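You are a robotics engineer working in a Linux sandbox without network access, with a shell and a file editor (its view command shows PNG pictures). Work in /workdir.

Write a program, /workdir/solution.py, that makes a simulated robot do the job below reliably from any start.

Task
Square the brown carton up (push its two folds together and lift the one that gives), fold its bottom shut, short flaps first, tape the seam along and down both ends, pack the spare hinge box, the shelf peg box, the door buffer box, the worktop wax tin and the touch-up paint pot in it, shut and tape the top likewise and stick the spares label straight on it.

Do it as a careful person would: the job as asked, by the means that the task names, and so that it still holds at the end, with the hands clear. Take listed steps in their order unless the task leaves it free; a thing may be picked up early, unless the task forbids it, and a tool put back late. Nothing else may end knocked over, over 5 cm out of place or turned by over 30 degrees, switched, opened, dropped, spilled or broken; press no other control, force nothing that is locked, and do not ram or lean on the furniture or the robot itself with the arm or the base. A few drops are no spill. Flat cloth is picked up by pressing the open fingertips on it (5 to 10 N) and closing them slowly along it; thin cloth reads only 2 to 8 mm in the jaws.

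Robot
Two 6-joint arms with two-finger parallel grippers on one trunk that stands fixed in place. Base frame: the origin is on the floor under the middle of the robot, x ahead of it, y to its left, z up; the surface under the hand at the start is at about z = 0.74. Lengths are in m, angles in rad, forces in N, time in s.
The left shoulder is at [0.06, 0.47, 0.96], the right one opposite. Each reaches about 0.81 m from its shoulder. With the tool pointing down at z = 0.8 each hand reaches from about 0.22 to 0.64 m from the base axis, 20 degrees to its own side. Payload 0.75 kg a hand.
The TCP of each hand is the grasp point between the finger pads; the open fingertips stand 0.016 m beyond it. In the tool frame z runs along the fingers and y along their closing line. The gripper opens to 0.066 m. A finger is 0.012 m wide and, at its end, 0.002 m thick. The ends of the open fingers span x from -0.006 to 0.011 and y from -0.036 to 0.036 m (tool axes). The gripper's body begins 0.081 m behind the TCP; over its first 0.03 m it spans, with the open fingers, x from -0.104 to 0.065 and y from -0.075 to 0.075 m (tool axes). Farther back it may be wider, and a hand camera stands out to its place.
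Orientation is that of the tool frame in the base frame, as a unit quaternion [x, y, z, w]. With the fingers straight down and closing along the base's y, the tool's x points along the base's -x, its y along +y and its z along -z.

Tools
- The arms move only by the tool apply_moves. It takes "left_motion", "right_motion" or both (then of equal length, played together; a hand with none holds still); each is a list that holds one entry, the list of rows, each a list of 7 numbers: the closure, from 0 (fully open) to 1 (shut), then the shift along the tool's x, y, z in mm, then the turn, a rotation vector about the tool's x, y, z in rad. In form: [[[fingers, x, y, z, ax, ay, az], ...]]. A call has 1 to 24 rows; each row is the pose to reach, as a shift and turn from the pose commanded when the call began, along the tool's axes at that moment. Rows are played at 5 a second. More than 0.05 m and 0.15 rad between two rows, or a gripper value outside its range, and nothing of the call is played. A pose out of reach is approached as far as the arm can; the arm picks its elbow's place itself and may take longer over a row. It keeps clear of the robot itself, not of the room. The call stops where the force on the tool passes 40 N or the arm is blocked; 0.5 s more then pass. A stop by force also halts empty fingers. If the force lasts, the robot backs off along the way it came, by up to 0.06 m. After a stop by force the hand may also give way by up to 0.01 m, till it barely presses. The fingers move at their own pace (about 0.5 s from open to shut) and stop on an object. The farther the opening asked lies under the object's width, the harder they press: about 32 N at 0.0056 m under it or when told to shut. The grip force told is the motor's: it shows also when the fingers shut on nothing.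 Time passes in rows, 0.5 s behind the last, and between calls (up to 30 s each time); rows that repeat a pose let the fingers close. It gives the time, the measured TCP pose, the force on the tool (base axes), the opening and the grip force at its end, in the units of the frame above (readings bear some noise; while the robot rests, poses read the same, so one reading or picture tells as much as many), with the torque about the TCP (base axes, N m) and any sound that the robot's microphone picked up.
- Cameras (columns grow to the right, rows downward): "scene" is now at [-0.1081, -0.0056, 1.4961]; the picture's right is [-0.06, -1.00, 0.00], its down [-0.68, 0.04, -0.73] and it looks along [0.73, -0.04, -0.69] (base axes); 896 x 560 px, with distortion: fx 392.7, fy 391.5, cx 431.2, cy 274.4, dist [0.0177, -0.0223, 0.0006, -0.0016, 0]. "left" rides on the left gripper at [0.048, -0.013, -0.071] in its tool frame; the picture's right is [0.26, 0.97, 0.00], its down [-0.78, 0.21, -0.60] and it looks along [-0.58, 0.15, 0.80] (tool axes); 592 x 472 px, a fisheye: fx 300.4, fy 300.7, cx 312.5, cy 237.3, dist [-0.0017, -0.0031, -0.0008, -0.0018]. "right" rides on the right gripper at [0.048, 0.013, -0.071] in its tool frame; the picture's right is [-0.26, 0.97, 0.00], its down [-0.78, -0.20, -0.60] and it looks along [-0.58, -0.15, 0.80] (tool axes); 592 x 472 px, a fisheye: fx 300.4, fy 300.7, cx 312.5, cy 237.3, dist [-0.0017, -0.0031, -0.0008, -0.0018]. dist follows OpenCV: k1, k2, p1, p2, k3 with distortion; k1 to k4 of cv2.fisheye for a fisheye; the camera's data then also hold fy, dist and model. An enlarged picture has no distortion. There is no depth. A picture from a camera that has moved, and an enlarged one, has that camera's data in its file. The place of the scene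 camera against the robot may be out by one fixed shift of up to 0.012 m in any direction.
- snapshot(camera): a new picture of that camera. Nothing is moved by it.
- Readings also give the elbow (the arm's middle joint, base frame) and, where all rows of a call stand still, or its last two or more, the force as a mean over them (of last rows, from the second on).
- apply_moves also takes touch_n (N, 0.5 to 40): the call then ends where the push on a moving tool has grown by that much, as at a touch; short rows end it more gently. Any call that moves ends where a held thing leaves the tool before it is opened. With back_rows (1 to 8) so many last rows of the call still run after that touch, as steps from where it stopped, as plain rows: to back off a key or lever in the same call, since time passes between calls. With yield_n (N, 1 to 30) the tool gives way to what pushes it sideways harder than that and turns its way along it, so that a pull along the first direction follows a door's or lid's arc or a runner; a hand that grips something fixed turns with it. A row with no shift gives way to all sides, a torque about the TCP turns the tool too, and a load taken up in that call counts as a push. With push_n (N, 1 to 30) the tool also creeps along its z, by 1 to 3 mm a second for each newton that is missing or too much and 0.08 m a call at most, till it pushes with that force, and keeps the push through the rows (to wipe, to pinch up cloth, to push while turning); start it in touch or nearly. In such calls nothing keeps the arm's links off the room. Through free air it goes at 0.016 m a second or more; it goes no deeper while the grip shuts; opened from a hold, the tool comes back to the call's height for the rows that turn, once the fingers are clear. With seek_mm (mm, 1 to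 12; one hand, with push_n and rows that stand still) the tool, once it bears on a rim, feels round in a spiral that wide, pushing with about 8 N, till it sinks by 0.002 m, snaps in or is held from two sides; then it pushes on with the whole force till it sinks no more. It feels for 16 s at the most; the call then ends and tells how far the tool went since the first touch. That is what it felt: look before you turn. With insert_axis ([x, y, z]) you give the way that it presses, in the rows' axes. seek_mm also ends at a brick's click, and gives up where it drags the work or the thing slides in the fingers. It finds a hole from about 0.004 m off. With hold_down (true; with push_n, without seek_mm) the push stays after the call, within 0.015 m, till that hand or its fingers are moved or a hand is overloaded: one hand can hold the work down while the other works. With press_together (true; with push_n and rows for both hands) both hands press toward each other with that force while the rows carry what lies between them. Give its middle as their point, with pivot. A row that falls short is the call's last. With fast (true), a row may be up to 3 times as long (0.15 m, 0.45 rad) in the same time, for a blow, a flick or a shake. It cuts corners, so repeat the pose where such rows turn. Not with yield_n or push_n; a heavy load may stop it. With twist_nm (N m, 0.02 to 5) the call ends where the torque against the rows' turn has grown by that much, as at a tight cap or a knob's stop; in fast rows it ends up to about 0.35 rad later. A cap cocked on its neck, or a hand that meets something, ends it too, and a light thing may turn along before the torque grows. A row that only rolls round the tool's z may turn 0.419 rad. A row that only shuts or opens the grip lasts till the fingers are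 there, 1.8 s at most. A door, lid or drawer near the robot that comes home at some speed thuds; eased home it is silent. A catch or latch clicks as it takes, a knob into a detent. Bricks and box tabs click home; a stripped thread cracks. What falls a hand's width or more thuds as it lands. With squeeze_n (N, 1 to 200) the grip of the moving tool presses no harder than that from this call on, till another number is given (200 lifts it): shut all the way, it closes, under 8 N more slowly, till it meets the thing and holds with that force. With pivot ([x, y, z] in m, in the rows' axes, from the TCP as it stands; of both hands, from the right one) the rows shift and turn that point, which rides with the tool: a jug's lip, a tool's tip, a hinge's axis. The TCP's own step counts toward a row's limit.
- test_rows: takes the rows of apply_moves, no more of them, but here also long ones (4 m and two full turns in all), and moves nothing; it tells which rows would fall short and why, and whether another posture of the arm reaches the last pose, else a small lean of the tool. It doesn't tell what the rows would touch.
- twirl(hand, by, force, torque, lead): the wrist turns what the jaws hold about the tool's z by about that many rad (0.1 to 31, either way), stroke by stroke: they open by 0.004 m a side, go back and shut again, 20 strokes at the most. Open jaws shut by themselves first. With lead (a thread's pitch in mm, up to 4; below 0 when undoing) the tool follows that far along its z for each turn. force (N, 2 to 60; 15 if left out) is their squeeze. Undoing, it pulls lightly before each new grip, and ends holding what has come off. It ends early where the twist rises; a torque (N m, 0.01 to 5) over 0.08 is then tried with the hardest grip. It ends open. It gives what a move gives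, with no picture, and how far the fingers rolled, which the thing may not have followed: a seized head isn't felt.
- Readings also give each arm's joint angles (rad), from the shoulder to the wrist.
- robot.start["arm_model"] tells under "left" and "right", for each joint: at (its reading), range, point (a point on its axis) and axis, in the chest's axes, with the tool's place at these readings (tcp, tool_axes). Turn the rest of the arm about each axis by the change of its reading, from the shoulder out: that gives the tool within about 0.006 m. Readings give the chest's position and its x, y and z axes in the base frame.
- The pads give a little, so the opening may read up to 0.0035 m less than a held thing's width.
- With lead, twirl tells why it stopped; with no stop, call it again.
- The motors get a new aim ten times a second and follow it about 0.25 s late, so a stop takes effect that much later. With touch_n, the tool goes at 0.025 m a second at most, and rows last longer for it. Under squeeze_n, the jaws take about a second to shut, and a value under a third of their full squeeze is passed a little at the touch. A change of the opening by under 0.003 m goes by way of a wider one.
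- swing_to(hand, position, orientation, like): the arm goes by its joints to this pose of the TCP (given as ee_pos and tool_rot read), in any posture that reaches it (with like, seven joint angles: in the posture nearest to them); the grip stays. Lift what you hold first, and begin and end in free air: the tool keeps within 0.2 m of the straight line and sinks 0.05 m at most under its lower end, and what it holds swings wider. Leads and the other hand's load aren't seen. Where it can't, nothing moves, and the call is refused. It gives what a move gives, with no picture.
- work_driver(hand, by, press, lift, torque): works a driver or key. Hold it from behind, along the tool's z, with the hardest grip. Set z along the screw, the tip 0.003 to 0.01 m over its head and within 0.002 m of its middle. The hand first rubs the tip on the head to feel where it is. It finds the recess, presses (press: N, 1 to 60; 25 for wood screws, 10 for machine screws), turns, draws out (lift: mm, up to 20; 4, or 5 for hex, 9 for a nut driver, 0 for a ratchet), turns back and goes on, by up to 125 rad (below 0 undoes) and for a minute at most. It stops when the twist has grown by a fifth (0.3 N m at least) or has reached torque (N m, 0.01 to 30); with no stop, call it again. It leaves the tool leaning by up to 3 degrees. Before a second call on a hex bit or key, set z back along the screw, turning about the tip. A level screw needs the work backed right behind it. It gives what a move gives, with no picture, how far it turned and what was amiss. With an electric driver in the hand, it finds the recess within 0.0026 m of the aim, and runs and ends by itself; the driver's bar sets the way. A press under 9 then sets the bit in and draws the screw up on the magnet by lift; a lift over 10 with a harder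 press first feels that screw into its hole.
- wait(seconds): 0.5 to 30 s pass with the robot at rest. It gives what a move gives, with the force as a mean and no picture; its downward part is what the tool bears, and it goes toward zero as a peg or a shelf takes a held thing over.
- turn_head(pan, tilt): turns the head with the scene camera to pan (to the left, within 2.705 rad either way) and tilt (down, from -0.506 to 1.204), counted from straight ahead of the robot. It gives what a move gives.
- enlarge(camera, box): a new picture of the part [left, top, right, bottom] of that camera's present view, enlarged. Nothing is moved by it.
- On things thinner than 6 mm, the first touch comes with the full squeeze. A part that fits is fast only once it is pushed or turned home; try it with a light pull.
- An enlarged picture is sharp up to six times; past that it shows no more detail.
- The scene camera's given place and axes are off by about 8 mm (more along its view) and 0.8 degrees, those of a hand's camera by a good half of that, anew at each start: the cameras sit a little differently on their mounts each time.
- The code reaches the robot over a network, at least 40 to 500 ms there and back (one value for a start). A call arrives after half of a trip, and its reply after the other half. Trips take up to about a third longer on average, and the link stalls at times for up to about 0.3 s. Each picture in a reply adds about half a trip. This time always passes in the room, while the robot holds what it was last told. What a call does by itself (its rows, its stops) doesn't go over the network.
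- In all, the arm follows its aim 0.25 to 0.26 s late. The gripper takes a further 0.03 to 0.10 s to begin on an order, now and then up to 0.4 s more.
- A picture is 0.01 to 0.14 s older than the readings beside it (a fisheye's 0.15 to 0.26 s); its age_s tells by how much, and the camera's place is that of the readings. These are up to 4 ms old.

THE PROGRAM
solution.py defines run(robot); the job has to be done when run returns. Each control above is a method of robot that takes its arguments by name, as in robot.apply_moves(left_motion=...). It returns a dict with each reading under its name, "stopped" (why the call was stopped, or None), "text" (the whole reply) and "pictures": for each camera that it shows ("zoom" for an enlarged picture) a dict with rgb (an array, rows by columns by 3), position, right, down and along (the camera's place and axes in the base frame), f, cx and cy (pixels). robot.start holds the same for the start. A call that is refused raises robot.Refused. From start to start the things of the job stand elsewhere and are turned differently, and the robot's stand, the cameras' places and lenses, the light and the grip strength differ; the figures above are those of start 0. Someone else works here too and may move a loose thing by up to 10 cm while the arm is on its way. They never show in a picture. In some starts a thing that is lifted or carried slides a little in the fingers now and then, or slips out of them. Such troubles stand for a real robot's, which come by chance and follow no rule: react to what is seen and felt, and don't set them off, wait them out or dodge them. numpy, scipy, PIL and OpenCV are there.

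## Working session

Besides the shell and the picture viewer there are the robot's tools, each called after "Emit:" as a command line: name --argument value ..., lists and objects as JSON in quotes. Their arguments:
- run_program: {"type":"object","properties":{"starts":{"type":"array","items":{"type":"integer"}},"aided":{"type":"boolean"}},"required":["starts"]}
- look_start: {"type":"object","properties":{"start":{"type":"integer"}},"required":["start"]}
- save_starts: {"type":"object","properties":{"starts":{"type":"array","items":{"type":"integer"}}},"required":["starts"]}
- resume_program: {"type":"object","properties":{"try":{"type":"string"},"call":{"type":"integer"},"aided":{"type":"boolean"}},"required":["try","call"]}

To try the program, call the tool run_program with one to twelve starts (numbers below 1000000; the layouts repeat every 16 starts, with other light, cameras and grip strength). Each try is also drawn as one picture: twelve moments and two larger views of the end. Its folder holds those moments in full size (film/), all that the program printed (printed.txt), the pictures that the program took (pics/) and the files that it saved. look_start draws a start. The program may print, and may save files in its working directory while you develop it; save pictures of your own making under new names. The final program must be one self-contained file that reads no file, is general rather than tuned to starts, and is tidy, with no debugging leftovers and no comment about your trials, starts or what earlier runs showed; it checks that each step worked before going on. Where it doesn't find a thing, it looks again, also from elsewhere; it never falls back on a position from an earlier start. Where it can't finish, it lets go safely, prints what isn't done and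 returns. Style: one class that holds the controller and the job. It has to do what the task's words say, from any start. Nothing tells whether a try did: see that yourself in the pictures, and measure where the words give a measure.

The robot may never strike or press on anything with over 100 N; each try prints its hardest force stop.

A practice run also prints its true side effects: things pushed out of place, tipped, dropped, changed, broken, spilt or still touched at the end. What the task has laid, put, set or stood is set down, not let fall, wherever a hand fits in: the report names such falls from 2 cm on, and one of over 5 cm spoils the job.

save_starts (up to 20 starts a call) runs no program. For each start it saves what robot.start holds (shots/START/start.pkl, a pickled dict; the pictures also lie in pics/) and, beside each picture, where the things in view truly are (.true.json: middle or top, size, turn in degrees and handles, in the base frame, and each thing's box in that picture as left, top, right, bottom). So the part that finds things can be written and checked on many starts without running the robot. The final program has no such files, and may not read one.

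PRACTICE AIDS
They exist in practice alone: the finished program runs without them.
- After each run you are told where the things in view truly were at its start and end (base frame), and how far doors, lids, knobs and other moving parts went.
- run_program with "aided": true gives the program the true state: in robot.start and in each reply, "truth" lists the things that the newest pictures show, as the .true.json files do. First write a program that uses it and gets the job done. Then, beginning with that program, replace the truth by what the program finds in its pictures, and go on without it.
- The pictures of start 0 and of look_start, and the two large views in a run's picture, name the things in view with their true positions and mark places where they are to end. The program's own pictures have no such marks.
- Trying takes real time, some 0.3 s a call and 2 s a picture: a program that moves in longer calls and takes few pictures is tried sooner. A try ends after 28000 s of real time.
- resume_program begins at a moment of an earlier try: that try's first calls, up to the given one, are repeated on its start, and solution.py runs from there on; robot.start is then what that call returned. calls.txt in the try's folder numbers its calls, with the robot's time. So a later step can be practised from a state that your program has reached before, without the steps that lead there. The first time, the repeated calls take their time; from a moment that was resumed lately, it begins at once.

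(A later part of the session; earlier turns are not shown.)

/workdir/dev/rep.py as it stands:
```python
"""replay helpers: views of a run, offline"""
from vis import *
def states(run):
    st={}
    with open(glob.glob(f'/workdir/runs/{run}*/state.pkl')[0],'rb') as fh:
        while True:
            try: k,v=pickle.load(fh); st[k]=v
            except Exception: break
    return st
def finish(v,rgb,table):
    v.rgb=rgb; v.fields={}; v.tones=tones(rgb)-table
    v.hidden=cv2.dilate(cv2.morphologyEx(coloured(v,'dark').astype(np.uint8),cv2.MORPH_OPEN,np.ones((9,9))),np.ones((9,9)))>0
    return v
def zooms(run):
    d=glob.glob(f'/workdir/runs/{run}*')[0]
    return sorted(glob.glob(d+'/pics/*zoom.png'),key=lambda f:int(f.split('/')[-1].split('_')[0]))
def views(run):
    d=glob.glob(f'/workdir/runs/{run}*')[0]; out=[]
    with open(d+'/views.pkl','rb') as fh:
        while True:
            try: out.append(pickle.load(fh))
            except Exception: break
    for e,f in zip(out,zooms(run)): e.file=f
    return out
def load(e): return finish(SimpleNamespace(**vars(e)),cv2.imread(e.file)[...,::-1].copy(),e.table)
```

```bash
cd /workdir; cat src/30_motion.py src/40_eyes.py; cat solution.py; cat /tmp/cal.py
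```

```text
class Packer:
    """The controller and the job."""

    def __init__(self, robot):
        self.robot, self.now = robot, robot.start
        self.rng = np.random.default_rng(0)
        self.aim, self.q, self.lead, self.sent, self.closure, self.load = {}, {}, {}, {}, {}, {}
        self.push, self.nose = {}, {hand: TIP * Z for hand in HANDS}
        self.offset, self.camera_error = {hand: np.zeros(6) for hand in HANDS}, np.zeros(6)
        self.scene = self.table_tones = self.carton = self.gun = self.label = self.edge = None
        self.goods, self.packed, self.heard = {}, [], ""
        self.things = {"trunk": (pose([-0.07, 0, 0.4]), np.array([0.265, 0.75, 0.445]))}
        for hand in HANDS:
            self.closure[hand] = 0.0
            self.settle(hand)
            self.sent[hand] = forward(hand, self.q[hand] - sag(hand, self.q[hand]))

    # ---- readings ----

    def call(self, name, **arguments):
        reply = getattr(self.robot, name)(**arguments)
        if "left_ee_pos" in reply:
            self.now = reply
        self.heard += " ".join(re.findall(r"heard:.*", reply["text"]))
        return reply

    def at(self, hand):
        return forward(hand, self.joints(hand))

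    def joints(self, hand):
        q = np.delete(self.now[hand + "_joint angles"], 2)
        return self.offset[hand] + (q * [-1, 1, 1, -1, 1, -1] if hand == "left" else q)

    def gap(self, hand):
        return self.now[hand + "_finger_gap"]

    def lag(self, hand):
        return self.at(hand)[:3, 3] - self.aim[hand][:3, 3]

    def settle(self, hand):
        """Take the measured pose for the aim."""
        self.aim[hand] = self.at(hand)
        self.sent[hand] = pose(self.now[hand + "_ee_pos"], Rotation.from_quat(self.now[hand + "_tool_rot"]).as_matrix())
        self.q[hand], self.lead[hand], self.push[hand] = self.joints(hand), np.zeros(6), np.zeros(3)

    def true_up(self, hand):
        """In free air the tool stands at its aim; if it is far off, the record of the command is wrong."""
        if steps(self.at(hand), self.aim[hand], 0.008, 0.06) > 1:
            aim, lead = self.aim[hand], inverse(forward(hand, self.q[hand] - self.offset[hand])) @ self.sent[hand]
            self.settle(hand)
            self.sent[hand] = self.sent[hand] @ lead
            self.go(hand, aim, step=0.02, turn=0.08)

    # ---- moves ----

    def command(self, hand, q, force):
        """What to send for a posture, aiming off for friction, weight and the force to be given."""
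        self.lead[hand] = np.clip(self.lead[hand] + 4 * (q - self.q[hand]), -FRICTION, FRICTION)
        self.q[hand], self.aim[hand], self.push[hand] = q, forward(hand, q), force
        torque = levers(hand, q, put(self.aim[hand], self.nose[hand])) @ force
        if hand in self.load:
            weight, balls = self.load[hand]
            torque += weight * levers(hand, q, put(self.aim[hand], balls[0, :3]))[:, 2]
        return forward(hand, q - self.offset[hand] + self.lead[hand] - sag(hand, q) + GIVE * torque)

    def play(self, tracks, **options):
        """Send each hand through its postures and forces, one a row."""
        poses = {hand: [self.sent[hand]] for hand in tracks}
        for row in zip(*tracks.values()):
            goals = {hand: self.command(hand, *entry) for hand, entry in zip(tracks, row)}
            n = max(steps(poses[hand][-1], T, 0.048, 0.145) for hand, T in goals.items())
            for hand, T in goals.items():
                poses[hand] += [between(poses[hand][-1], T, i / n) for i in range(1, n + 1)]
        for first in range(1, len(poses[hand]), 24):
            for hand, sent in poses.items():
                rows = inverse(self.sent[hand]) @ np.array(sent[first:first + 24])
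                options[hand + "_motion"] = [np.c_[np.full(len(rows), self.closure[hand]), 1000 * rows[:, :3, 3],
                                                   Rotation.from_matrix(rows[:, :3, :3]).as_rotvec()].tolist()]
                self.sent[hand] = sent[first + len(rows) - 1]
            reply = self.call("apply_moves", **options)
            short = [float(far) for far in re.findall(r"short by ([0-9.]+) m", reply["text"])]
            if reply["stopped"] or max(short, default=0) > 0.008:
                for hand in tracks:
                    self.settle(hand)
                why = reply["stopped"] or "out of reach"
                raise (Slip if "left the tool" in why else Trouble)("a move fell short: " + why)

    def move(self, paths, step=0.03, turn=0.1, rest=0, push=None, **options):
        """Straight moves through the poses given for each hand, the hands in step.

        push gives, for a hand, the force that it is to bear on the work with: one for all poses or one for each.
        """
        paths = {h: [p] if isinstance(p, np.ndarray) else list(p) for h, p in paths.items()}
        forces = {h: np.broadcast_to((push or {}).get(h, 0.0), (len(p), 3)) for h, p in paths.items()}
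        tracks, last = {h: [(self.q[h], self.push[h])] for h in paths}, dict(self.aim)
        for k, leg in enumerate(zip(*paths.values())):
            n = max(max(steps(last[h], T, step, turn), int(np.linalg.norm(forces[h][k] - tracks[h][-1][1]) / 3))
                    for h, T in zip(paths, leg))
            for hand, T in zip(paths, leg):
                before = tracks[hand][-1][1]
                for t in np.arange(1, n + 1) / n:
                    q = nearest_posture(hand, between(last[hand], T, t), tracks[hand][-1][0])
                    if q is None or (q < Q_MIN).any() or (q > Q_MAX).any():
                        raise Trouble(f"the {hand} hand cannot reach {T[:3, 3].round(2)}")
                    tracks[hand].append((q, before + t * (forces[hand][k] - before)))
                last[hand] = T
        self.play({h: t[1:] + t[-1:] * rest for h, t in tracks.items()}, **options)

    def go(self, hand, path, push=0.0, **options):
        self.move({hand: path}, push={hand: push}, **options)

    def by(self, hand, offset, **options):
        self.go(hand, shift(self.aim[hand], offset), **options)

    def grip(self, closure, *hands, **options):
        self.closure.update({hand: float(closure) for hand in hands})
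        self.play({hand: [(self.q[hand], self.push[hand])] * 3 for hand in hands}, **options)

    def balls(self, hand, closure=None):
        balls = hand_balls(self.closure[hand] if closure is None else closure)
        return np.vstack([balls, self.load[hand][1]]) if hand in self.load else balls

    def clearances(self, hand, track, closure=None, without=()):
        """For each posture, how far the arm and its load stay from each thing in the room."""
        points, radii = arm_balls(hand, np.atleast_2d(track), self.balls(hand, closure))
        gaps = [points[..., 2] - TABLE]
        gaps += [box_distance(*box, points) for name, box in self.things.items() if name not in without]
        other = HANDS[hand == "left"]
        if other not in without:
            others, their_radii = arm_balls(other, self.q[other][None], self.balls(other))
            gaps.append((np.linalg.norm(points[:, :, None] - others[0], axis=-1) - their_radii).min(axis=-1))
        return (np.array(gaps) - radii).min(axis=-1).T

    def route(self, hand, goal):
        """Corners of a free way to a posture, found by growing a tree from each end."""
        start = self.q[hand]
        need = np.minimum(self.clearances(hand, [start, goal]).min(axis=0) - 0.002, 0.03)

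        def free(a, b):
            track = np.linspace(a, b, int(np.abs(b - a).max() / 0.03) + 2)
            blocked = (self.clearances(hand, track) < need).any(axis=1)
            return (True, b) if not blocked.any() else (False, track[max(blocked.argmax() - 2, 0)])

        if free(start, goal)[0]:
            return [start, goal]
        low = np.maximum(np.minimum(start, goal) - 0.7, Q_MIN + 0.1)
        high = np.minimum(np.maximum(start, goal) + 0.7, Q_MAX - 0.1)
        low[2] = max(low[2], 0.5)
        trees = [[[start]], [[goal]]]
        for count in range(1500):
            target, tips = self.rng.uniform(low, high), {}
            for side in (count % 2, 1 - count % 2):
                branch = min(trees[side], key=lambda way: np.linalg.norm(way[-1] - target))
                joined, target = free(branch[-1], target)
                tips[side] = branch + [target]
                trees[side].append(tips[side])
            if joined:
                way = tips[0] + tips[1][::-1]
                way = np.vstack([np.linspace(a, b, 4, endpoint=False) for a, b in zip(way, way[1:])] + [goal])
                corners = [0]
                while corners[-1] < len(way) - 1:
                    i = corners[-1]
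                    corners.append(next((j for j in range(len(way) - 1, i, -1) if free(way[i], way[j])[0]), i + 1))
                return way[corners]
        raise Trouble(f"no free way for the {hand} hand")

    def travel(self, hand, path):
        """Go round everything to the first pose of path, in a posture that can follow the rest."""
        path = [path] if isinstance(path, np.ndarray) else path
        tracks = [follow(hand, path, q) for q in postures(hand, path[0])]
        tracks = [t for t in tracks if t[0] > 0]
        if not tracks:
            raise Trouble(f"the {hand} hand cannot reach {path[0][:3, 3].round(2)}")
        goal = max(tracks, key=lambda t: min(t[0], 0.3) - 0.02 * np.abs(t[1][0] - self.q[hand]).sum())[1][0]
        corners, track = self.route(hand, goal), []
        for a, b in zip(corners, corners[1:]):
            n = int(np.abs(b - a).max() / 0.12) + 1
            while True:
                poses = [forward(hand, q) for q in np.linspace(a, b, n + 1)]
                if all(steps(A, B, 0.036, 0.115) == 1 for A, B in zip(poses, poses[1:])):
                    break
                n += 1 + n // 8
            track += list(np.linspace(a, b, n + 1)[1:])
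        self.play({hand: [(q, np.zeros(3)) for q in track]})
        if np.abs(self.joints(hand) - goal).max() > 0.5:
            self.q[hand] = self.joints(hand)
            if follow(hand, path, self.q[hand])[0] < 0:
                raise Trouble(f"the {hand} wrist turned the other way")
        self.true_up(hand)

    def choose(self, hand, paths, closure=None, without=(), near=0.02, table=True):
        """Of many paths, listed from the most wanted on, the index of the best that the arm can follow."""
        best, most = None, -np.inf
        for i, path in enumerate(paths):
            room, track = best_track(hand, path)
            if room > 0.02:
                gap = self.clearances(hand, track, closure, without)[:, 0 if table else 1:].min()
                score = min(room, 0.3) + 30 * min(gap, near) - 0.1 * i / len(paths)
                if gap > 0 and score > most:
                    best, most = i, score
        if best is None:
            raise Trouble(f"the {hand} hand has no room near {paths[0][-1][:3, 3].round(2)}")
        return best


    # ---- looking ----

    def look(self, middle, half):
        """An enlarged view of what lies within half of a point."""
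        correction = nudge(self.camera_error, WORK)
        whole = SimpleNamespace(**{**vars(self.scene), "eye": correction @ self.scene.eye})
        middle = np.asarray(middle, float)
        size = np.minimum(half * pixels_per_metre(whole, middle) * np.array([1, 0.8]), np.divide(whole.size, 2))
        centre = np.clip(project(whole, middle), size, whole.size - size)
        box = np.r_[centre - size, centre + size].round().astype(int).tolist()
        picture = self.call("enlarge", camera="scene", box=box)["pictures"]["zoom"]
        view = view_of(picture)
        view.eye, view.rgb, view.fields = correction @ view.eye, picture["rgb"], {}
        view.tones = tones(view.rgb) - self.table_tones
        solid = cv2.morphologyEx(coloured(view, "dark").astype(np.uint8), cv2.MORPH_OPEN, np.ones((9, 9)))
        view.hidden = cv2.dilate(solid, np.ones((9, 9))) > 0
        return view

    def park(self, *hands):
        for hand in hands or HANDS:
            self.travel(hand, tool(PARKS[hand], -Z, Y))

    def face_table(self):
        self.things["back"] = (pose([0.85, -0.3, 0.9]), np.array([0.27, 0.4, 0.2]))
        self.things["clutter"] = (pose([0.5, 0, TABLE]), np.array([0.5, 1, 0.08]))
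        self.park()
        self.call("turn_head", pan=-0.22, tilt=0.9)
        picture = self.call("snapshot", camera="scene")["pictures"]["scene"]
        self.scene = view_of(picture)
        spots = np.mgrid[0.35:0.55:0.01, -0.5:0.3:0.01, TABLE:1].reshape(3, -1).T
        self.table_tones = np.median(sample(tones(picture["rgb"]), project(self.scene, spots)), axis=0)

    def calibrate(self):
        """Show the fingertips to the camera, and find the errors of its place and of each joint's reading."""
        sightings = []
        for hand in HANDS:
            shown = 0
            for x, y, dip, yaw, roll in SHOWS[hand]:
                T = tip([x, y, 0.88], dipped(heading(rad(yaw)), dip), heading(rad(yaw + 90)))
                self.travel(hand, turned(T, T[:3, 2], rad(roll), T[:3, 3]))
                view = self.look(T[:3, 3], 0.11)
                marks = finger_marks(view, self.at(hand), self.gap(hand))
                view = SimpleNamespace(eye=view.eye, f=view.f, centre=view.centre)
                sightings += [(HANDS.index(hand), self.joints(hand), view, *mark) for mark in marks]
                shown += bool(marks)
            self.park(hand)
            if shown < 5:
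                raise Trouble(f"the {hand} fingers do not show in the pictures")

        def misses(errors):
            back, out = inverse(nudge(errors[12:], WORK)), []
            for k, q, view, point, pixel in sightings:
                place = put(back @ forward(HANDS[k], q + errors[6 * k:6 * k + 6]), point)
                out += list((project(view, place) - pixel) / pixels_per_metre(view, place) / 0.0007)
            return np.r_[out, errors / doubt]

        doubt = np.r_[np.full(12, 0.03), np.full(3, 0.01), np.full(3, 0.012)]
        fit = least_squares(misses, np.zeros(18), x_scale=doubt, loss="soft_l1")
        if np.median(np.abs(fit.fun[:-18])) > 2.5:
            raise Trouble("the arms and the camera do not agree")
        self.camera_error = fit.x[12:]
        for hand, offset in zip(HANDS, fit.x.reshape(3, 6)):
            self.offset[hand], self.q[hand] = offset, self.q[hand] + offset
            self.aim[hand] = forward(hand, self.q[hand])
import sys; sys.path.insert(0,'/workdir/dev')
from dev import *
def showing(s,hand):
    k=1 if hand=='left' else -1; eye=s.scene.eye[:3,3]
    while True:
        x,y,z,dip,yaw,roll=s.rng.uniform([0.28,-0.2 if k>0 else -0.05,0.86,15,-120,-120],[0.52,0.35 if k>0 else 0.6,1.02,90,30,120])
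        T=tip([x,k*y,z],dipped(heading(rad(k*yaw)),dip),heading(rad(k*yaw+90))); T=turned(T,T[:3,2],rad(roll),T[:3,3])
        room,tr=best_track(hand,[T])
        if room<0.3 or s.clearances(hand,tr).min()<0.03: continue
        c,r=arm_balls(hand,tr,hand_balls(0)); tips=put(T,[[0,0.034,TIP],[0,-0.034,TIP]]); rays=tips-eye; rays/=np.linalg.norm(rays,axis=1)[:,None]
        d=np.linalg.norm(np.cross(c[0,4:,None]-eye,rays),axis=-1)-r[4:,None]
        if d.min()>0.012: return T
def run(robot):
    s=Dev(robot); s.face_table()
    for P,h in (([0.42,-0.25,0.74],0.3),([0.45,0.12,0.74],0.25),([0.55,-0.58,0.76],0.22),([0.5,-0.1,0.74],0.75),([0.6,0.14,0.8],0.22)): s.look(P,h)
    for h in HANDS:
        for i in range(28):
            T=showing(s,h); s.travel(h,T); s.look(T[:3,3],0.11)
        for p in ({'left':[(0.47,0.12),(0.38,0.33)],'right':[(0.38,-0.5),(0.55,-0.48)]} if s.scene.f>430 else {'left':[(0.31,0.11),(0.49,0.3)],'right':[(0.32,-0.5),(0.28,-0.13)]})[h]:
            T=tip([*p,0.77],-Z,Y); s.grip(1,h); s.travel(h,shift(T,0.14*Z)); s.go(h,T)
            for i in range(14):
                s.by(h,-0.005*Z)
                if s.lag(h)[2]>0.0035: break
            s.show('touch',h); s.look(T[:3,3],0.11); s.by(h,0.13*Z)
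        s.grip(0,h); s.park(h)
import sys; sys.path.insert(0,'/workdir/dev')
from rep import *
def gather(run):
    V=views(run); T={}; marks=[]; touch=[]; goods=[]
    for e in V[:5]: T.update(e.truth)
    for e in V[:5]:
        v=load(e)
        if e.half>0.4: continue
        for n in list(GOODS)+['spares label']:
            if n not in T: continue
            t=T[n]; P=put(flat(t['centre'],D(t['yaw'])),solidof(n) if n in GOODS else block([0.076,0.114,0])); uv=project(v,P); sc=pixels_per_metre(v,P[0])
            for b in blobs(coloured(v,GOODS[n][0] if n in GOODS else 'white'),0.005*sc,(0.02*sc)**2):
                x=extent(b); y=extent(uv)
                if np.abs(x-y).max()<0.04*sc and b.min()>1 and (b.max(0)<v.size-2).all() and np.abs((x+np.roll(x,24))-(y+np.roll(y,24))).max()<0.007*sc: goods.append((e,P,x+0.5,sc,n))
    for e in V[5:]:
        if not hasattr(e,'file'): break
        h=min(HANDS,key=lambda h:np.linalg.norm(forward(h,e.q[h])[:3,3]-e.middle)); k=HANDS.index(h); v=load(e)
        if e.gap[h]<0.01: touch.append((k,e.q[h])); continue
        marks+=[(k,e.q[h],e,*m) for m in finger_marks(v,forward(h,e.q[h]),e.gap[h])]
    return marks,touch,goods
if __name__=='__main__':
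  for run in sys.argv[1:]: pickle.dump(gather(run),open(f'/workdir/tmp/cal_{run}.pkl','wb'))
```

```bash
cd /workdir; cat dev/dev.py dev/rep.py dev/vis.py dev/steps.py dev/dry.py dev/mont.py dev/layouts.py; ls /tmp/*.py; ls tmp | head -50
```

```text
"""development wrapper round job.Packer: state per call, truth, debug pictures"""
import sys,os,glob,pickle,json,time; sys.path.insert(0,'/workdir/dev')
import build
from job import *
import job
np.set_printoptions(precision=4,suppress=True,linewidth=170)
from base import project as proj0
D=np.radians
class Dev(Packer):
    SKIP=('robot','now','n')
    def __init__(s,robot,resume=None):
        s.n=0; s.truth={}; s.st={}
        Packer.__init__(s,robot); s.settruth(robot.start)
        if resume and robot.start['clock']>0:
            s.n=resume[1]; st={}
            with open(glob.glob(f'/workdir/runs/{resume[0]}*/state.pkl')[0],'rb') as fh:
                while True:
                    try: k,v=pickle.load(fh); st[k]=v
                    except Exception: break
            for k in sorted(st):
                if k<s.n:
                    with open('state.pkl','ab') as g: pickle.dump((k,st[k]),g)
            s.__dict__.update(pickle.loads(st[s.n]))
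    def settruth(s,r):
        if isinstance(r.get('truth'),list):
            s.truth={t['name']:t for t in r['truth']}; s.st.setdefault('seen',{}).update(s.truth)
    def save(s):
        with open('state.pkl','ab') as f: pickle.dump((s.n,pickle.dumps({k:v for k,v in s.__dict__.items() if k not in s.SKIP})),f)
    def call(s,name,**kw):
        s.n+=1; r=Packer.call(s,name,**kw)
        if name in('snapshot','enlarge'): s.settruth(r)
        s.save(); return r
    def look(s,middle,half):
        v=Packer.look(s,middle,half)
        with open('views.pkl','ab') as f: pickle.dump(SimpleNamespace(eye=v.eye,f=v.f,centre=v.centre,size=v.size,table=s.table_tones,n=s.n,truth=s.truth,q={h:s.joints(h) for h in HANDS},gap={h:s.gap(h) for h in HANDS},middle=middle,half=half),f)
        return v
    def mark(s,tag): s.save(); print(f'== {tag} [{s.n}]')
    def show(s,tag='',hands=HANDS):
        o=f'[{s.n}] {tag}'
        for h in ([hands] if isinstance(hands,str) else hands):
            o+=f' | {h[0]} {s.at(h)[:3,3].round(3)} e{(s.lag(h)*1000).round(1)} {np.degrees(np.linalg.norm(turn_between(s.at(h),s.aim[h]))):.1f}d F{np.round(s.now[h+"_ft_force"])} g{s.gap(h)*1000:.1f}'
        for l in s.now['text'].split('\n'):
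            if not l.startswith(('clock','left_','right_','chest','head pan','left joints','right joints','stops so')) and 'f, cx and cy' not in l: o+=' // '+l
        print(o)
    def view(s,P,half=0.3,quiet=False):
        pic=s.st.get('scenepic')
        if pic is None: pic=s.st['scenepic']={k:v for k,v in s.call('snapshot',camera='scene')['pictures']['scene'].items() if k!='rgb'}
        uv=proj0(pic,P)[0]; w=half*pic['f']/np.linalg.norm(np.array(P)-pic['position']); h=w*0.75
        z=s.call('enlarge',camera='scene',box=[int(v) for v in (max(uv[0]-w,0),max(uv[1]-h,0),min(uv[0]+w,896),min(uv[1]+h,560))])
        if not quiet: s.tsum()
        return z['pictures']['zoom']
    def tsum(s):
        T=s.truth; g=lambda n:T.get("brown carton "+n,{}).get("now"); c=T.get("brown carton")
        f=lambda e:" ".join(k[0].upper()+str(g(k+" "+e+" flap")) for k in ("left","right","front","back") if g(k+" "+e+" flap") is not None)
        print(f"   T[{s.n}] wall",s.wall(),"| bot",f("bottom"),"| top",f("top"),"|","" if not c else (c["centre"],c["yaw"],c["tilt"]))
    def wall(s):
        g=lambda n:s.truth.get("brown carton "+n,{}).get("now")
        return g("left wall") or g("right wall") or (g("back wall") and round(180-g("back wall"),1))
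    def true_things(s):
        for n,t in s.st['seen'].items():
            if 'size' in t and 'centre' in t and not n.startswith('brown') and n!='spares label':
                s.things[n]=(flat(t['centre'],D(t['yaw'])),np.array(t['size'])/2)
    def lying(s):
        t=s.truth['brown carton']; a=heading(D(t['yaw'])); return np.array([*t['centre'][:2],0.74]),a,np.cross(Z,a)
    def choose(s,hand,paths,closure=None,without=(),**kw):
        try: return Packer.choose(s,hand,paths,closure,without,**kw)
        except Trouble:
            names=['table']+[n for n in s.things if n not in without]+['other']
            for p in paths[:8]:
                room,tr=best_track(hand,p)
                c=None if tr is None else s.clearances(hand,tr,closure,without).min(axis=0)
                print('# room',round(room,2),None if tr is None else (len(tr),{n:round(float(v),3) for n,v in zip(names,c) if v<0.01}))
            raise
"""replay helpers: views of a run, offline"""
from vis import *
def states(run):
    st={}
    with open(glob.glob(f'/workdir/runs/{run}*/state.pkl')[0],'rb') as fh:
        while True:
            try: k,v=pickle.load(fh); st[k]=v
            except Exception: break
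    return st
def finish(v,rgb,table):
    v.rgb=rgb; v.fields={}; v.tones=tones(rgb)-table
    v.hidden=cv2.dilate(cv2.morphologyEx(coloured(v,'dark').astype(np.uint8),cv2.MORPH_OPEN,np.ones((9,9))),np.ones((9,9)))>0
    return v
def zooms(run):
    d=glob.glob(f'/workdir/runs/{run}*')[0]
    return sorted(glob.glob(d+'/pics/*zoom.png'),key=lambda f:int(f.split('/')[-1].split('_')[0]))
def views(run):
    d=glob.glob(f'/workdir/runs/{run}*')[0]; out=[]
    with open(d+'/views.pkl','rb') as fh:
        while True:
            try: out.append(pickle.load(fh))
            except Exception: break
    for e,f in zip(out,zooms(run)): e.file=f
    return out
def load(e): return finish(SimpleNamespace(**vars(e)),cv2.imread(e.file)[...,::-1].copy(),e.table)
from dev import *
def mkview(p,E=np.eye(4),table=None,foc=0):
    t=tones(p['rgb'])
    if table is None:
        m=(t[...,0]>0.08)&(t[...,0]<0.35)&(t[...,1]<-0.2)&(t[...,1]>-0.5); table=np.median(t[m],axis=0)
    v=SimpleNamespace(eye=E@pose(p['position'],np.array([p['right'],p['down'],p['along']]).T),f=p['f']*(1+foc),centre=np.array([p['cx'],p['cy']]),rgb=p['rgb'],tones=t-table,fields={},table=table)
    v.hidden=cv2.dilate(cv2.morphologyEx(coloured(v,'dark').astype(np.uint8),cv2.MORPH_OPEN,np.ones((9,9))),np.ones((9,9)))>0
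    return v
def draw(v,lines,im=None,col=(0,255,255),pts=False):
    im=v.rgb.copy() if im is None else im
    for l in project(v,lines):
        if pts: cv2.circle(im,tuple((l*16).astype(int)),24,col,-1,cv2.LINE_AA,4)
        else: cv2.line(im,tuple((l[0]*16).astype(int)),tuple(((l[0]+0.6*(l[1]-l[0]))*16).astype(int)),col,1,cv2.LINE_AA,4)
    return im
def sheet(ims,cols,w=None):
    if w: ims=[cv2.resize(i,(w,int(i.shape[0]*w/i.shape[1])),interpolation=cv2.INTER_AREA) for i in ims]
    h=max(i.shape[0] for i in ims); w=max(i.shape[1] for i in ims); W=np.zeros((h*((len(ims)+cols-1)//cols),w*cols,3),np.uint8)
    for k,i in enumerate(ims): W[k//cols*h:k//cols*h+i.shape[0],k%cols*w:k%cols*w+i.shape[1]]=i
    cv2.imwrite('/workdir/tmp/m.png',W[...,::-1])
def Eof(x,about=np.array([0.45,-0.1,0.8])):
    R=Rotation.from_rotvec(x[3:6]).as_matrix(); return pose(about+x[:3]-R@about,R)
def solidof(n):
    c,size,rnd=GOODS[n]; return drum(size[0],size[2]) if rnd else block(size)
from dev import *
def park(s):
    s.things['wall']=(pose([0.9,0,1.0]),np.array([0.1,1,0.5]))
    s.travel('left',tool([0.3,0.45,1.08],-Z,Y)); s.travel('right',tool([0.28,-0.62,1.08],-Z,Y))
    s.call('snapshot',camera='scene'); s.true_things()
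def flatbox(s,C,a,h=0.013): s.things['carton']=(flat(C+0.085*a+h/2*Z,np.arctan2(a[1],a[0])),np.array([0.205,0.135,h/2]))
def crack(s,C,a,b,top=40):
    flatbox(s,C,a); tl=D(30); tr=D(58)
    L=tip(C-0.008*a-0.15*b,-Z*np.cos(tl)+b*np.sin(tl),-a); R=tip(C+0.305*a-0.075*b,-Z*np.cos(tr)-a*np.sin(tr),Z,0.034)
    s.grip(1,'left'); s.travel('right',[shift(R,0.05*Z),R]); s.travel('left',[shift(L,0.04*Z),L])
    s.move({'left':shift(L,0.004*Z),'right':shift(R,0.0005*Z)},step=0.01)
    s.by('left',-0.012*Z,step=0.005); L=shift(L,Z*(s.at('left')[2,3]+0.0005-L[2,3])); s.go('left',L,step=0.005)
    s.by('right',-0.035*a,step=0.004); s.by('left',0.026*b,step=0.004); s.by('left',-0.018*Z,step=0.004)
    R=s.aim['right']
    s.go('right',[shift(R,0.155*((np.cos(t)-1)*a+(np.sin(t)-0.035)*Z)) for t in D(np.linspace(2,top,5)[1:])],step=0.015)
def foldhand(O,a,ph,hmin=0.13):
    w=np.array([0.24+0.17*np.cos(ph),0.17*np.sin(ph)]); d=np.linalg.norm(w); h=max(w[1],hmin) if ph<np.pi/2 else w[1]
    el=np.arcsin(h/d)-np.arctan2(w[1],w[0])+ph/2; z=-a*np.cos(el)-Z*np.sin(el)
    return tip(O+a*np.sqrt(d*d-h*h)+(h+0.004)*Z+z*min(0.075,0.028/np.tan(ph/2)),z,Z)
def kframe(p,a,h): return pose(p,np.column_stack([a,h,np.cross(a,h)]))
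def standup(s,C,a,b,ph,goal,a1):
    e=np.array([np.cos(ph),0,np.sin(ph)]); K0=along(kframe(C+0.002*Z,a,b),0.085*e); K2=kframe([*goal,0.74+0.135],a1,-Z)
    s.things['carton']=(K0,np.array([0.12+0.085*e[0],0.135,0.087*e[2]]))
    path=[shift(K0,0.03*Z)]+[between(K0,K2,t) for t in np.linspace(0,1,7)[1:]]
    for T,z in zip(path[1:],(0.90,0.92,0.925,0.925,0.92,0.895)): T[2,3]=z
    path.append(K2); c=[]
    for p in (35,40,45,50):
      for sg in (1,-1):
        g=tool([0.12,-0.108,0],np.cos(D(p))*Y-np.sin(D(p))*e,sg*np.cross(Y,e))
        P=[along(K0@g,[0,0,-0.06]),K0@g]+[K@g for K in path]; c.append(P+[along(P[-1],[0,0,-0.05])])
    P=c[s.choose('right',c,0.4,('carton',))]
    s.grip(0.3,'right'); s.travel('right',P); s.go('right',P[1],step=0.015); s.grip(1,'right'); s.show('grip','right')
    s.go('right',P[2:-2]); s.go('right',P[-2],step=0.005); s.grip(0.3,'right'); s.go('right',P[-1],step=0.015)
    s.things['carton']=(K2,np.array([0.12+0.085*e[0],0.135,0.087*e[2]]))
def tube(s,base=0.74):
    """corners FL,FR,BR,BL of the standing tube from truth"""
    t=s.st['seen']['brown carton']; a=heading(D(t['yaw'])); up=s.st.get('up',-1); n=np.cross(a,up*Z); ph=D(s.wall() or s.st.get('ph',90)); s.st['ph']=np.degrees(ph)
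    e=np.cos(ph)*a+np.sin(ph)*n; F=np.array([*t['centre'][:2],0]); c=np.array([F-0.12*a,F+0.12*a,F+0.12*a+0.17*e,F-0.12*a+0.17*e])
    return c,a,e
def flap_pt(Hn,m,ang,r,off=0.0):
    return Hn+r*(np.sin(ang)*m+np.cos(ang)*Z)+off*(-np.cos(ang)*m+np.sin(ang)*Z)
def tubethings(s,c,a,e,zh=0.925):
    s.things.pop('carton',None); n=unit(e-a*(a@e))
    for k,(p,q) in dict(F=(0,1),B=(3,2)).items():
        s.things['flap'+k]=(flat((c[p]+c[q])/2+(0.74+zh+0.084)/2*Z,np.arctan2(a[1],a[0])),np.array([0.12,0.002,(zh+0.084-0.74)/2]))
def shortpath(s,Hf,w,m,fwd,zh,top=100,d0=0.03):
    """Hf: hinge end at the held side, w: along the hinge, m: inward"""
    out=[]
    for sg in (1,-1):
      for el0 in (75,65,55):
        P=[]
        for t,off in [(0,0.035)]+[(t,0.006) for t in range(0,top+1,10)]:
            k=np.clip((t-30)/40,0,1); el=D(el0+(88-el0)*np.clip(t/90,0,1)); d=d0+(0.085-d0)*k
            P.append(tip(flap_pt(Hf+d*w+zh*Z,m,D(t),0.062,off*np.cos(D(min(t,90)))),fwd*np.cos(el)-Z*np.sin(el),sg*w))
        out.append([shift(P[0],0.05*Z)]+P)
    return out[s.choose('right',out,1,near=0.01)]
def ang(s,n): return s.st['seen']['brown carton '+n]['now']
def wedgepath(Hn,m,top,w):
    P=[]
    for t in list(range(0,top+1,10)):
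        el=D(np.interp(t,[0,20,70],[30,32,88])); z=-m*np.cos(el)-Z*np.sin(el); dn=m*np.sin(el)-Z*np.cos(el)
        p=flap_pt(Hn,m,D(t),0.081)+0.025*z-0.013*dn if el+D(t)<np.pi/2 else flap_pt(Hn,m,D(t),0.06,0.004)
        P.append(tip(p,z,w))
    return [shift(P[0],0.04*Z)]+P
def farcrease(Hn,m,e,tilt=30,side=33):
    """poses by the place of the inner fingertip"""
    z=unit(-Z-np.tan(D(tilt))*m-np.tan(D(side))*e); T=tool([0,0,0],z,m)
    if T[:3,0]@e<0: T=tool([0,0,0],z,-m)
    y=T[:3,1]*np.sign(T[:3,1]@m)
    return lambda x,h,g=0.066: shift(T,Hn+x*m+h*Z-0.016*z-y*g/2)
ROLLER=np.array([0.142,-0.0505,0.0]); GRIP=tool([-0.078,-0.017,-0.004],[np.cos(D(27)),0,-np.sin(D(27))],Y)
GUN=np.array([[0.02,0,-0.004,0.03],[0.036,0.01,0,0.058],[0.142,-0.051,0.012,0.017],[0.142,-0.051,-0.012,0.017],[0.1,-0.03,0,0.03],[-0.14,-0.017,0,0.02]])
def gunat(P,pitch,fwd):
    u=np.cos(pitch)*fwd-np.sin(pitch)*Z; v=np.sin(pitch)*fwd+np.cos(pitch)*Z
    return along(pose(P,np.column_stack([u,v,np.cross(u,v)])),-ROLLER)@GRIP
def takegun(s,G):
    T=G@GRIP; s.grip(0,'right'); s.things.pop('blue tape gun',None); s.travel('right',[shift(T,0.1*Z),T])
    s.go('right',shift(T,0.04*Z)); s.go('right',T,step=0.01); s.grip(1,'right')
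    s.load['right']=(4.5,np.c_[put(inverse(GRIP),GUN[:,:3]),GUN[:,3]]); s.nose['right']=put(inverse(GRIP),ROLLER); s.by('right',0.2*Z,step=0.02)
def roller(s): return put(s.at('right'),s.nose['right'])
def holdpose(p,f,el): return tip(p,f*np.cos(D(el))-Z*np.sin(D(el)),np.cross(Z,f))
def geo(s,top=0.931):
    c,a,e=tube(s); n=np.cross(a,-Z); O=c.mean(axis=0)+top*Z; f=-a
    s.things['carton']=(flat(O-0.095*Z,np.arctan2(f[1],f[0])),np.array([0.12,0.085,0.095])); return O,f,n
def rshow(s,tag,O,f):
    d=(roller(s)-O)*1000; n=np.cross(f,Z); F=np.array(s.now['right_ft_force'])
    print(f'[{s.n}] {tag} roller {d@f:.0f} {d@n:.0f} {d[2]:.0f} F {F@f:.0f} {F@n:.0f} {F[2]:.0f}', s.now['text'].split('\n')[-1][:150] if 'sound' in s.now['text'] or 'heard' in s.now['text'] else '')
HANDLE=np.array([-0.0943,-0.0168,-0.004])
def guntruth(s,guess=None):
    t=s.truth.get('blue tape gun')
    if t is None: return None
    G0=guess if guess is not None else s.at('right')@inverse(GRIP); c=np.array(t['centre']); h=np.array(t['handles'][0])
    def res(x):
        R=Rotation.from_rotvec(x).as_matrix()@G0[:3,:3]
        return np.r_[(R@HANDLE-(h-c))/0.0005,wrap(np.arctan2(R[1,0],R[0,0])-D(t['yaw']))/0.008*np.hypot(R[0,0],R[1,0]),(np.arccos(np.clip(R[2,2],-1,1))-D(t['tilt']))/0.008]
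    r=least_squares(res,np.zeros(3)); G=pose(c,Rotation.from_rotvec(r.x).as_matrix()@G0[:3,:3]); s.st['gunfit']=r.cost
    return G
def gunpose(P,pitch,fwd): return gunat(P,pitch,fwd)@inverse(GRIP)
def fixgun(s):
    if type(s.robot).__name__=='Mock' and 'held' in s.st: return
    G=guntruth(s); s.st['held']=inverse(s.aim['right'])@G; s.nose['right']=put(s.st['held'],ROLLER)
def tshow(s,tag,half=0.16,V=None):
    c,a,e=tube(s); O=c.mean(axis=0)+s.st.get('top',0.931)*Z
    s.view(O+0.04*Z if V is None else V,half,True); G=guntruth(s); c,a,e=tube(s); O=c.mean(axis=0)+s.st.get('top',0.931)*Z; f=-a*np.sign(-a[0]); n=np.cross(f,Z)
    d=(put(G,ROLLER)-O)*1000; F=np.array(s.now['right_ft_force']); w=G[:3,2]; u=G[:3,0]; g=lambda n:s.truth.get("brown carton "+n,{}).get("now"); e='bottom' if s.st.get('up',-1)<0 else 'top'
    print(f'[{s.n}] {tag} roller {d@f:.0f} {d@n:.0f} {d[2]:.0f} pitch {np.degrees(np.arctan2(-u[2],u@f)):.0f} w {np.degrees(w@f):.0f} {np.degrees(w[2]):.0f} F {F@f:.0f} {F@n:.0f} {F[2]:.0f} g{s.gap("right")*1000:.1f} | O {O[:2].round(3)} {np.degrees(np.arctan2(f[1],f[0])):.0f} F{g("front "+e+" flap")} B{g("back "+e+" flap")}',[k for k in s.truth if 'tape' in k and 'gun' not in k])
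def sounds(s): 
    l=[l for l in s.now['text'].split('\n') if not l.startswith(('clock','left_','right_','chest','head pan','left joints','right joints','stops so')) and 'f, cx and cy' not in l]
    if l: print('   //',l)
EYE={'left':(np.array([0.048,-0.013,-0.071]),unit([-0.58,0.15,0.80])),'right':(np.array([0.048,0.013,-0.071]),unit([-0.58,-0.15,0.80]))}
def handlook(s,hand,target,places,half=0.1,off=(0,0,0)):
    c=[]
    for p in places:
        v=unit(target-p); R0=Rotation.align_vectors([v],[unit(EYE[hand][1]+np.array(off))])[0]
        for r in range(0,360,20):
            R=(Rotation.from_rotvec(v*D(r))*R0).as_matrix(); c.append([pose(p-R@EYE[hand][0],R)])
    s.travel(hand,c[s.choose(hand,c)])
    pic=s.call('snapshot',camera=hand)['pictures'][hand]; uv=proj0(pic,target)[0]; w=half*pic['f']/np.linalg.norm(target-pic['position']); h=w*0.8
    return s.call('enlarge',camera=hand,box=[int(v) for v in (max(uv[0]-w,0),max(uv[1]-h,0),min(uv[0]+w,592),min(uv[1]+h,472))])
def putgun(s,G):
    T=G@GRIP; s.travel('right',[shift(T,0.08*Z),T]); s.go('right',shift(T,0.015*Z),step=0.015); s.go('right',T,step=0.004)
    del s.load['right']; s.nose['right']=TIP*Z; s.go('right',T); s.grip(0,'right'); s.by('right',0.1*Z)
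def flippaths(C0,f0,C1,f1,sense,hand,roll,el=14,lift=0.935):
    """C: place of the pinch's middle at the start and the end"""
    k=1 if hand=='left' else -1; P=[]
    def at(C,f,t,el,out):
        n=np.cross(f,Z); T=tip(C-k*(0.087+out)*n,k*n,roll*f); p=C-k*(0.087+out)*n
        T=turned(T,n,sense*t,p); y=T[:3,1]; y=y*np.sign(np.cross(y,k*n)[2]+1e-9)
        return turned(T,y,-D(el),p)
    P=[at(C0,f0,0,el,0.03),at(C0,f0,0,el,0)]
    for t in np.linspace(0,1,9):
        C=C0*(1-t)+C1*t; C[2]=lift; f=unit(f0*(1-t)+f1*t); P.append(at(C,f,np.pi*t,el*np.cos(np.pi*t)**2,0))
    return P+[at(C1+0.012*Z,f1,np.pi,el,0),at(C1,f1,np.pi,el,0),at(C1,f1,np.pi,el,0.03)]
"""kinematic mock: python3 dev/dry.py START [r]"""
import sys,runpy,io,contextlib,traceback; sys.path.insert(0,'/workdir/dev')
from dev import *
import dev
from layouts import truth
class Mock:
    class Refused(Exception): pass
    def __init__(s,n,resume):
        s.start=pickle.load(open(f'/workdir/shots/{n%16}/start.pkl','rb')); s.start['truth']=list(truth(n%16).values()); s.pics=s.start['pictures']; s.r=dict(s.start)
        if resume: s.start['clock']=1
    def reply(s,**kw):
        c=s.ctl; r=dict(s.r,stopped=None,text='',truth=list(c.truth.values()),**kw)
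        for h in HANDS:
            T=c.aim[h]; q=c.q[h]*([-1,1,1,-1,1,-1] if h=='left' else 1)
            r[h+'_ee_pos']=T[:3,3].tolist(); r[h+'_tool_rot']=Rotation.from_matrix(T[:3,:3]).as_quat().tolist(); r[h+'_joint angles']=np.insert(q,2,0).tolist()
            r[h+'_finger_gap']=0.066*(1-c.closure[h])
        return r
    def apply_moves(s,**kw):
        for h in HANDS:
            P=np.eye(4)
            for r in kw.get(h+'_motion',[[]])[0]:
                T=pose(np.array(r[1:4])/1000,Rotation.from_rotvec(r[4:]).as_matrix())
                if steps(P,T,0.05,0.15)>1: print('ROW TOO LONG',h,s.ctl.n)
                P=T
        return s.reply()
    def snapshot(s,camera): return s.reply(pictures={camera:s.pics[camera]})
    def enlarge(s,camera,box): return s.reply(pictures={"zoom":s.pics[camera]})
    def wait(s,**kw): return s.reply()
    def turn_head(s,**kw): return s.reply()
os.makedirs('/workdir/tmp/dry',exist_ok=True); os.chdir('/workdir/tmp/dry'); open('state.pkl','wb').close()
m=Mock(int(sys.argv[1]),len(sys.argv)>2); init=Dev.__init__
def hook(s,robot,*a,**k):
    m.ctl=s; init(s,robot,*a,**k); s.now=m.reply()
Dev.__init__=hook
o=io.StringIO(); t0=time.time()
try:
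    with contextlib.redirect_stdout(o): runpy.run_path('/workdir/solution.py')['run'](m)
    print('dry ok',m.ctl.n,round(time.time()-t0,1),'s')
except Exception:
    print(o.getvalue()[-300:]); print('\n'.join(l for l in traceback.format_exc().split('\n') if '^^' not in l and '~~' not in l)[-800:])
print('\n'.join([l for l in o.getvalue().split('\n') if l.startswith(('WARN','ROW','#'))][:25]))
import sys,glob,re
from PIL import Image, ImageDraw
# mont.py run pattern(s) [cols] [width]
run=sorted(glob.glob(f'/workdir/runs/{sys.argv[1]}*'))[-1] if sys.argv[1]!='last' else sorted(glob.glob('/workdir/runs/*'),key=lambda d:int(d.split('/')[-1].split('_')[0]))[-1]
sel=sys.argv[2]; cols=int(sys.argv[3]) if len(sys.argv)>3 else 3; w=int(sys.argv[4]) if len(sys.argv)>4 else 560
fs=sorted(glob.glob(run+'/pics/*.png'),key=lambda f:int(f.split('/')[-1].split('_')[0]))
if sel=='film': fs=sorted(glob.glob(run+'/film/*.png'))
elif sel=='all': fs=[f for f in fs if not f.split('/')[-1].startswith('000')]
elif sel in('zoom','scene','left','right'): fs=[f for f in fs if sel in f.split('/')[-1] and not f.split('/')[-1].startswith('000')]
elif sel.startswith('-'): fs=fs[int(sel):]
else:
    want=set()
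    for a in sel.split(','):
        if '-' in a: x,y=a.split('-'); want|=set(range(int(x),int(y)+1))
        else: want.add(int(a))
    fs=[f for f in fs if int(f.split('/')[-1].split('_')[0]) in want]
ims=[Image.open(f).convert('RGB') for f in fs]; ims=[i.resize((w,int(i.height*w/i.width)),Image.LANCZOS) for i in ims]
h=max(i.height for i in ims); W=Image.new('RGB',(w*min(cols,len(ims)),h*((len(ims)+cols-1)//cols)))
for k,(i,f) in enumerate(zip(ims,fs)):
    ImageDraw.Draw(i).text((3,3),f.split('/')[-1][:-4],fill=(255,255,0),stroke_width=1,stroke_fill=(0,0,0)); W.paste(i,((k%cols)*w,(k//cols)*h))
W.save('/workdir/tmp/m.png'); print(run,len(ims),W.size)
import json,glob,numpy as np,cv2,pickle
def truth(s):
    o={}
    for f in sorted(glob.glob(f'/workdir/shots/{s}/pics/000_*.true.json')):
        d=json.load(open(f))
        for t in (d if isinstance(d,list) else d.get('things',d)): o[t['name']]=t
    return o
if __name__=='__main__':
  from base import *
  tiles=[]
  for s in range(16):
    T=truth(s); pic=loadpic(f'/workdir/shots/{s}/pics/000_scene')
    res=0.003; xs=np.arange(0.95,0.1,-res); ys=np.arange(0.5,-0.85,-res)
    P=np.stack([xs[:,None]+0*ys,0*xs[:,None]+ys,0.74+0*xs[:,None]*ys],-1)
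    uv=project(pic,P.reshape(-1,3)).reshape(len(xs),len(ys),2).astype(np.float32)
    im=cv2.remap(pic['rgb'],uv[...,0],uv[...,1],cv2.INTER_LINEAR)
    px=lambda p:(int((0.5-p[1])/res),int((0.95-p[0])/res))
    for x in (0.2,0.4,0.6,0.8): im[int((0.95-x)/res),::5]=255
    for y in (-0.6,-0.4,-0.2,0,0.2,0.4): im[::5,int((0.5-y)/res)]=255
    for n,t in T.items():
        if 'size' in t and 'centre' in t and n!='spares label':
            c=np.array(t['centre'][:2]); a=np.array([np.cos(D(t['yaw'])),np.sin(D(t['yaw']))]); b=np.array([-a[1],a[0]]); w,h=np.array(t['size'][:2])/2
            if n=='brown carton': c=c+0.085*a; w,h=0.205,0.1345
            cv2.polylines(im,[np.array([px(c+i*w*a+j*h*b) for i,j in((1,1),(1,-1),(-1,-1),(-1,1))])],True,(0,255,255),1)
    cv2.putText(im,str(s),(3,18),0,0.6,(255,255,0),2); tiles.append(im)
  cv2.imwrite('/workdir/tmp/m.png',np.vstack([np.hstack(tiles[i:i+4]) for i in range(0,16,4)])[...,::-1])
/tmp/a.py
/tmp/b.py
/tmp/cal.py
/tmp/l.py
a.png
b.png
cal_070_start13.pkl
cal_071_start3.pkl
dry
m.png
m0.png
m1.png
m2.png
m3.png
t.py
x_070_start13.npy
x_071_start3.npy
```

```bash
cd /workdir; cat /tmp/a.py; echo ------; cat /tmp/b.py; echo -----; cat /tmp/l.py; nproc
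```

```text
import sys; sys.path.insert(0,'/workdir/dev')
from rep import *
S=pickle.loads(states('069_start13')[10]); v=S['scene']; eye=v.eye[:3,3]; rng=np.random.default_rng(0)
def showing(hand,zs=(0.84,1.02)):
    k=1 if hand=='left' else -1; n=0
    while True:
        n+=1
        x,y,z,dip,yaw,roll=rng.uniform([0.28,-0.2 if k>0 else -0.05,zs[0],15,-120,-120],[0.52,0.35 if k>0 else 0.6,zs[1],90,30,120])
        T=tip([x,k*y,z],dipped(heading(rad(k*yaw)),dip),heading(rad(k*yaw+90))); T=turned(T,T[:3,2],rad(roll),T[:3,3])
        room,tr=best_track(hand,[T])
        if room<0.3: continue
        c,r=arm_balls(hand,tr,hand_balls(0)); tips=put(T,[[0,0.034,TIP],[0,-0.034,TIP]]); rays=tips-eye; rays/=np.linalg.norm(rays,axis=1)[:,None]
        d=np.linalg.norm(np.cross(c[0,4:,None]-eye,rays),axis=-1)-r[4:,None]
        if d.min()>0.012: return tr[0]
def jac(f):
    f0=f(np.zeros(18)); return np.array([(f(1e-5*e)-f0)/1e-5 for e in np.eye(18)]).T
def sightJ(h,q):
    k=HANDS.index(h)
    def f(e):
        P=put(inverse(nudge(e[12:],WORK))@forward(h,q+e[6*k:6*k+6]),[[0,0.034,TIP],[0,-0.034,TIP]]); return (project(v,P)/pixels_per_metre(v,P[0])).ravel() if 0 else project(v,P).ravel()/450
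    return jac(f)/0.001
def touchJ(h,p):
    k=HANDS.index(h); q=best_track(h,[tip([*p,0.74],-Z,Y)])[1][0]
    return jac(lambda e:put(forward(h,q+e[6*k:6*k+6]),[[0,0,TIP]])[:,2])/0.001
def cartonH():
    P=np.array([[0.42+i*0.135,-0.22+j*0.205,0.75] for i in(1,-1) for j in(1,-1)])
    J=jac(lambda e:project(v,put(inverse(nudge(e[12:],WORK)),P)).ravel()/450)/0.0007
    N=jac(lambda e:project(v,put(flat([e[0],e[1],0],e[2]),P)).ravel()/450)[:,:3]/0.0007
    return J.T@J-J.T@N@np.linalg.solve(N.T@N,N.T@J)
tasks=[('left',[0.35,0.2,0.76],90,0),('left',[0.52,0.1,0.76],80,-30),('left',[0.28,-0.1,0.74],60,0),('left',[0.41,-0.145,0.93],33,-43),('right',[0.35,0.02,0.76],90,15),('right',[0.35,-0.4,0.74],32,90),('right',[0.45,-0.57,0.77],27,10),('right',[0.46,-0.1,0.92],70,60),('right',[0.33,-0.23,0.92],65,47)]
TJ=[]
for h,p,dip,yaw in tasks:
    k=HANDS.index(h); q=best_track(h,[tip(p,dipped(heading(rad(yaw)),dip),heading(rad(yaw+90)))])[1][0]; uv=project(v,np.array(p))
    TJ.append(jac(lambda e:put(forward(h,q+e[6*k:6*k+6]),[0,0,TIP])-sight(SimpleNamespace(eye=nudge(e[12:],WORK)@v.eye,f=v.f,centre=v.centre),uv,p[2])))
def rep(tag,H):
    C=np.linalg.inv(H); print(f'{tag:22s}',' '.join('%4.1f/%3.1f'%(1000*np.sqrt(np.trace((J@C@J.T)[:2,:2])),1000*np.sqrt((J@C@J.T)[2,2])) for J in TJ),'| cam',(1000*np.sqrt(np.diag(C)[12:])).round(1))
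H0=np.diag(1/np.r_[np.full(12,0.03),np.full(3,0.01),np.full(3,0.012)]**2)
HT=sum(J.T@J for J in [touchJ('left',(0.3,0.25)),touchJ('left',(0.5,0.15)),touchJ('right',(0.3,-0.5)),touchJ('right',(0.42,-0.1))]); HT1=sum(J.T@J for J in [touchJ('left',(0.35,0.15)),touchJ('right',(0.35,-0.4))]); HC=cartonH()
for N in (8,12,20):
    H=H0+sum(J.T@J for J in [sightJ(h,showing(h)) for h in HANDS for i in range(N)])
    rep(f'{N}',H); rep('+carton',H+HC); rep('+1 touch',H+HT1); rep('+2 touches',H+HT); rep('+both',H+HT+HC)
------
import sys; sys.path.insert(0,'/workdir/dev')
from rep import *
ims=[]
for run in sys.argv[1:]:
    marks,touch,goods=pickle.load(open(f'/workdir/tmp/cal_{run}.pkl','rb'))
    def arm(x,k,q): return forward(HANDS[k],q+x[6*k:6*k+6])
    def cam(x,e): return SimpleNamespace(eye=nudge(x[12:18],WORK)@e.eye,f=e.f,centre=e.centre)
    def parts(x):
        m=np.array([(project(cam(x,e),put(arm(x,k,q),p+[0.0012,0,-0.0007]))-uv)/pixels_per_metre(e,e.middle)*1000 for k,q,e,p,uv in marks])
        t=np.array([(put(arm(x,k,q),FINGER[:4])[:,2].min()-0.74)*1000 for k,q in touch]); g=[]
        for e,P,ex,sc,n in goods:
            d=(extent(project(cam(x,e),P))-ex)/sc*1000; g.append(-d@COMPASS.T/24)
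        return m,t,np.array(g)
    pr=np.r_[np.full(12,0.03),np.full(3,0.01),np.full(3,0.012)]
    r=least_squares(lambda x:np.r_[np.concatenate([p.ravel() for p in parts(x)])/0.7,x/pr],np.zeros(18),x_scale=pr,loss='cauchy'); m,t,g=parts(r.x); np.save(f'/workdir/tmp/x_{run}.npy',r.x)
    o=np.argsort(-np.linalg.norm(m,axis=1))
    for i in list(o[:12])+list(o[30:34]):
        k,q,e,p,uv=marks[i]; v=load(e); im=v.rgb.copy(); sh=(FINGER+e.gap[HANDS[k]]/2*Y)*[1,np.sign(p[1]),1]
        c=project(cam(r.x,e),put(arm(r.x,k,q),sh)); cv2.polylines(im,[cv2.convexHull((c*16).astype(np.int32))],True,(255,255,0),1,cv2.LINE_AA,4); cv2.circle(im,tuple(uv.astype(int)),3,(0,255,0),-1)
        ims.append(cv2.getRectSubPix(im,(200,200),c[:4].mean(0).tolist()))
sheet(ims,8)
-----
import sys; sys.path.insert(0,'/workdir/dev')
from layouts import truth
for s in range(16):
    T=truth(s); o=f'{s:2d}'
    for k,n in (('C','brown carton'),('gun','blue tape gun'),('fd','label feeder'),('hg','spare hinge box'),('pg','shelf peg box'),('bf','door buffer box'),('tin','worktop wax tin'),('pot','touch-up paint pot')):
        t=T.get(n)
        o+=f' {k} '+('?' if t is None else f'{t["centre"][0]*100:.0f},{t["centre"][1]*100:.0f}'+(f',{t["yaw"]:.0f}' if k in('C','gun','fd') else ''))
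    print(o,[n for n in T if not n.startswith('brown') and n not in('blue tape gun','label feeder','spare hinge box','shelf peg box','door buffer box','worktop wax tin','touch-up paint pot','spares label')])
2
```

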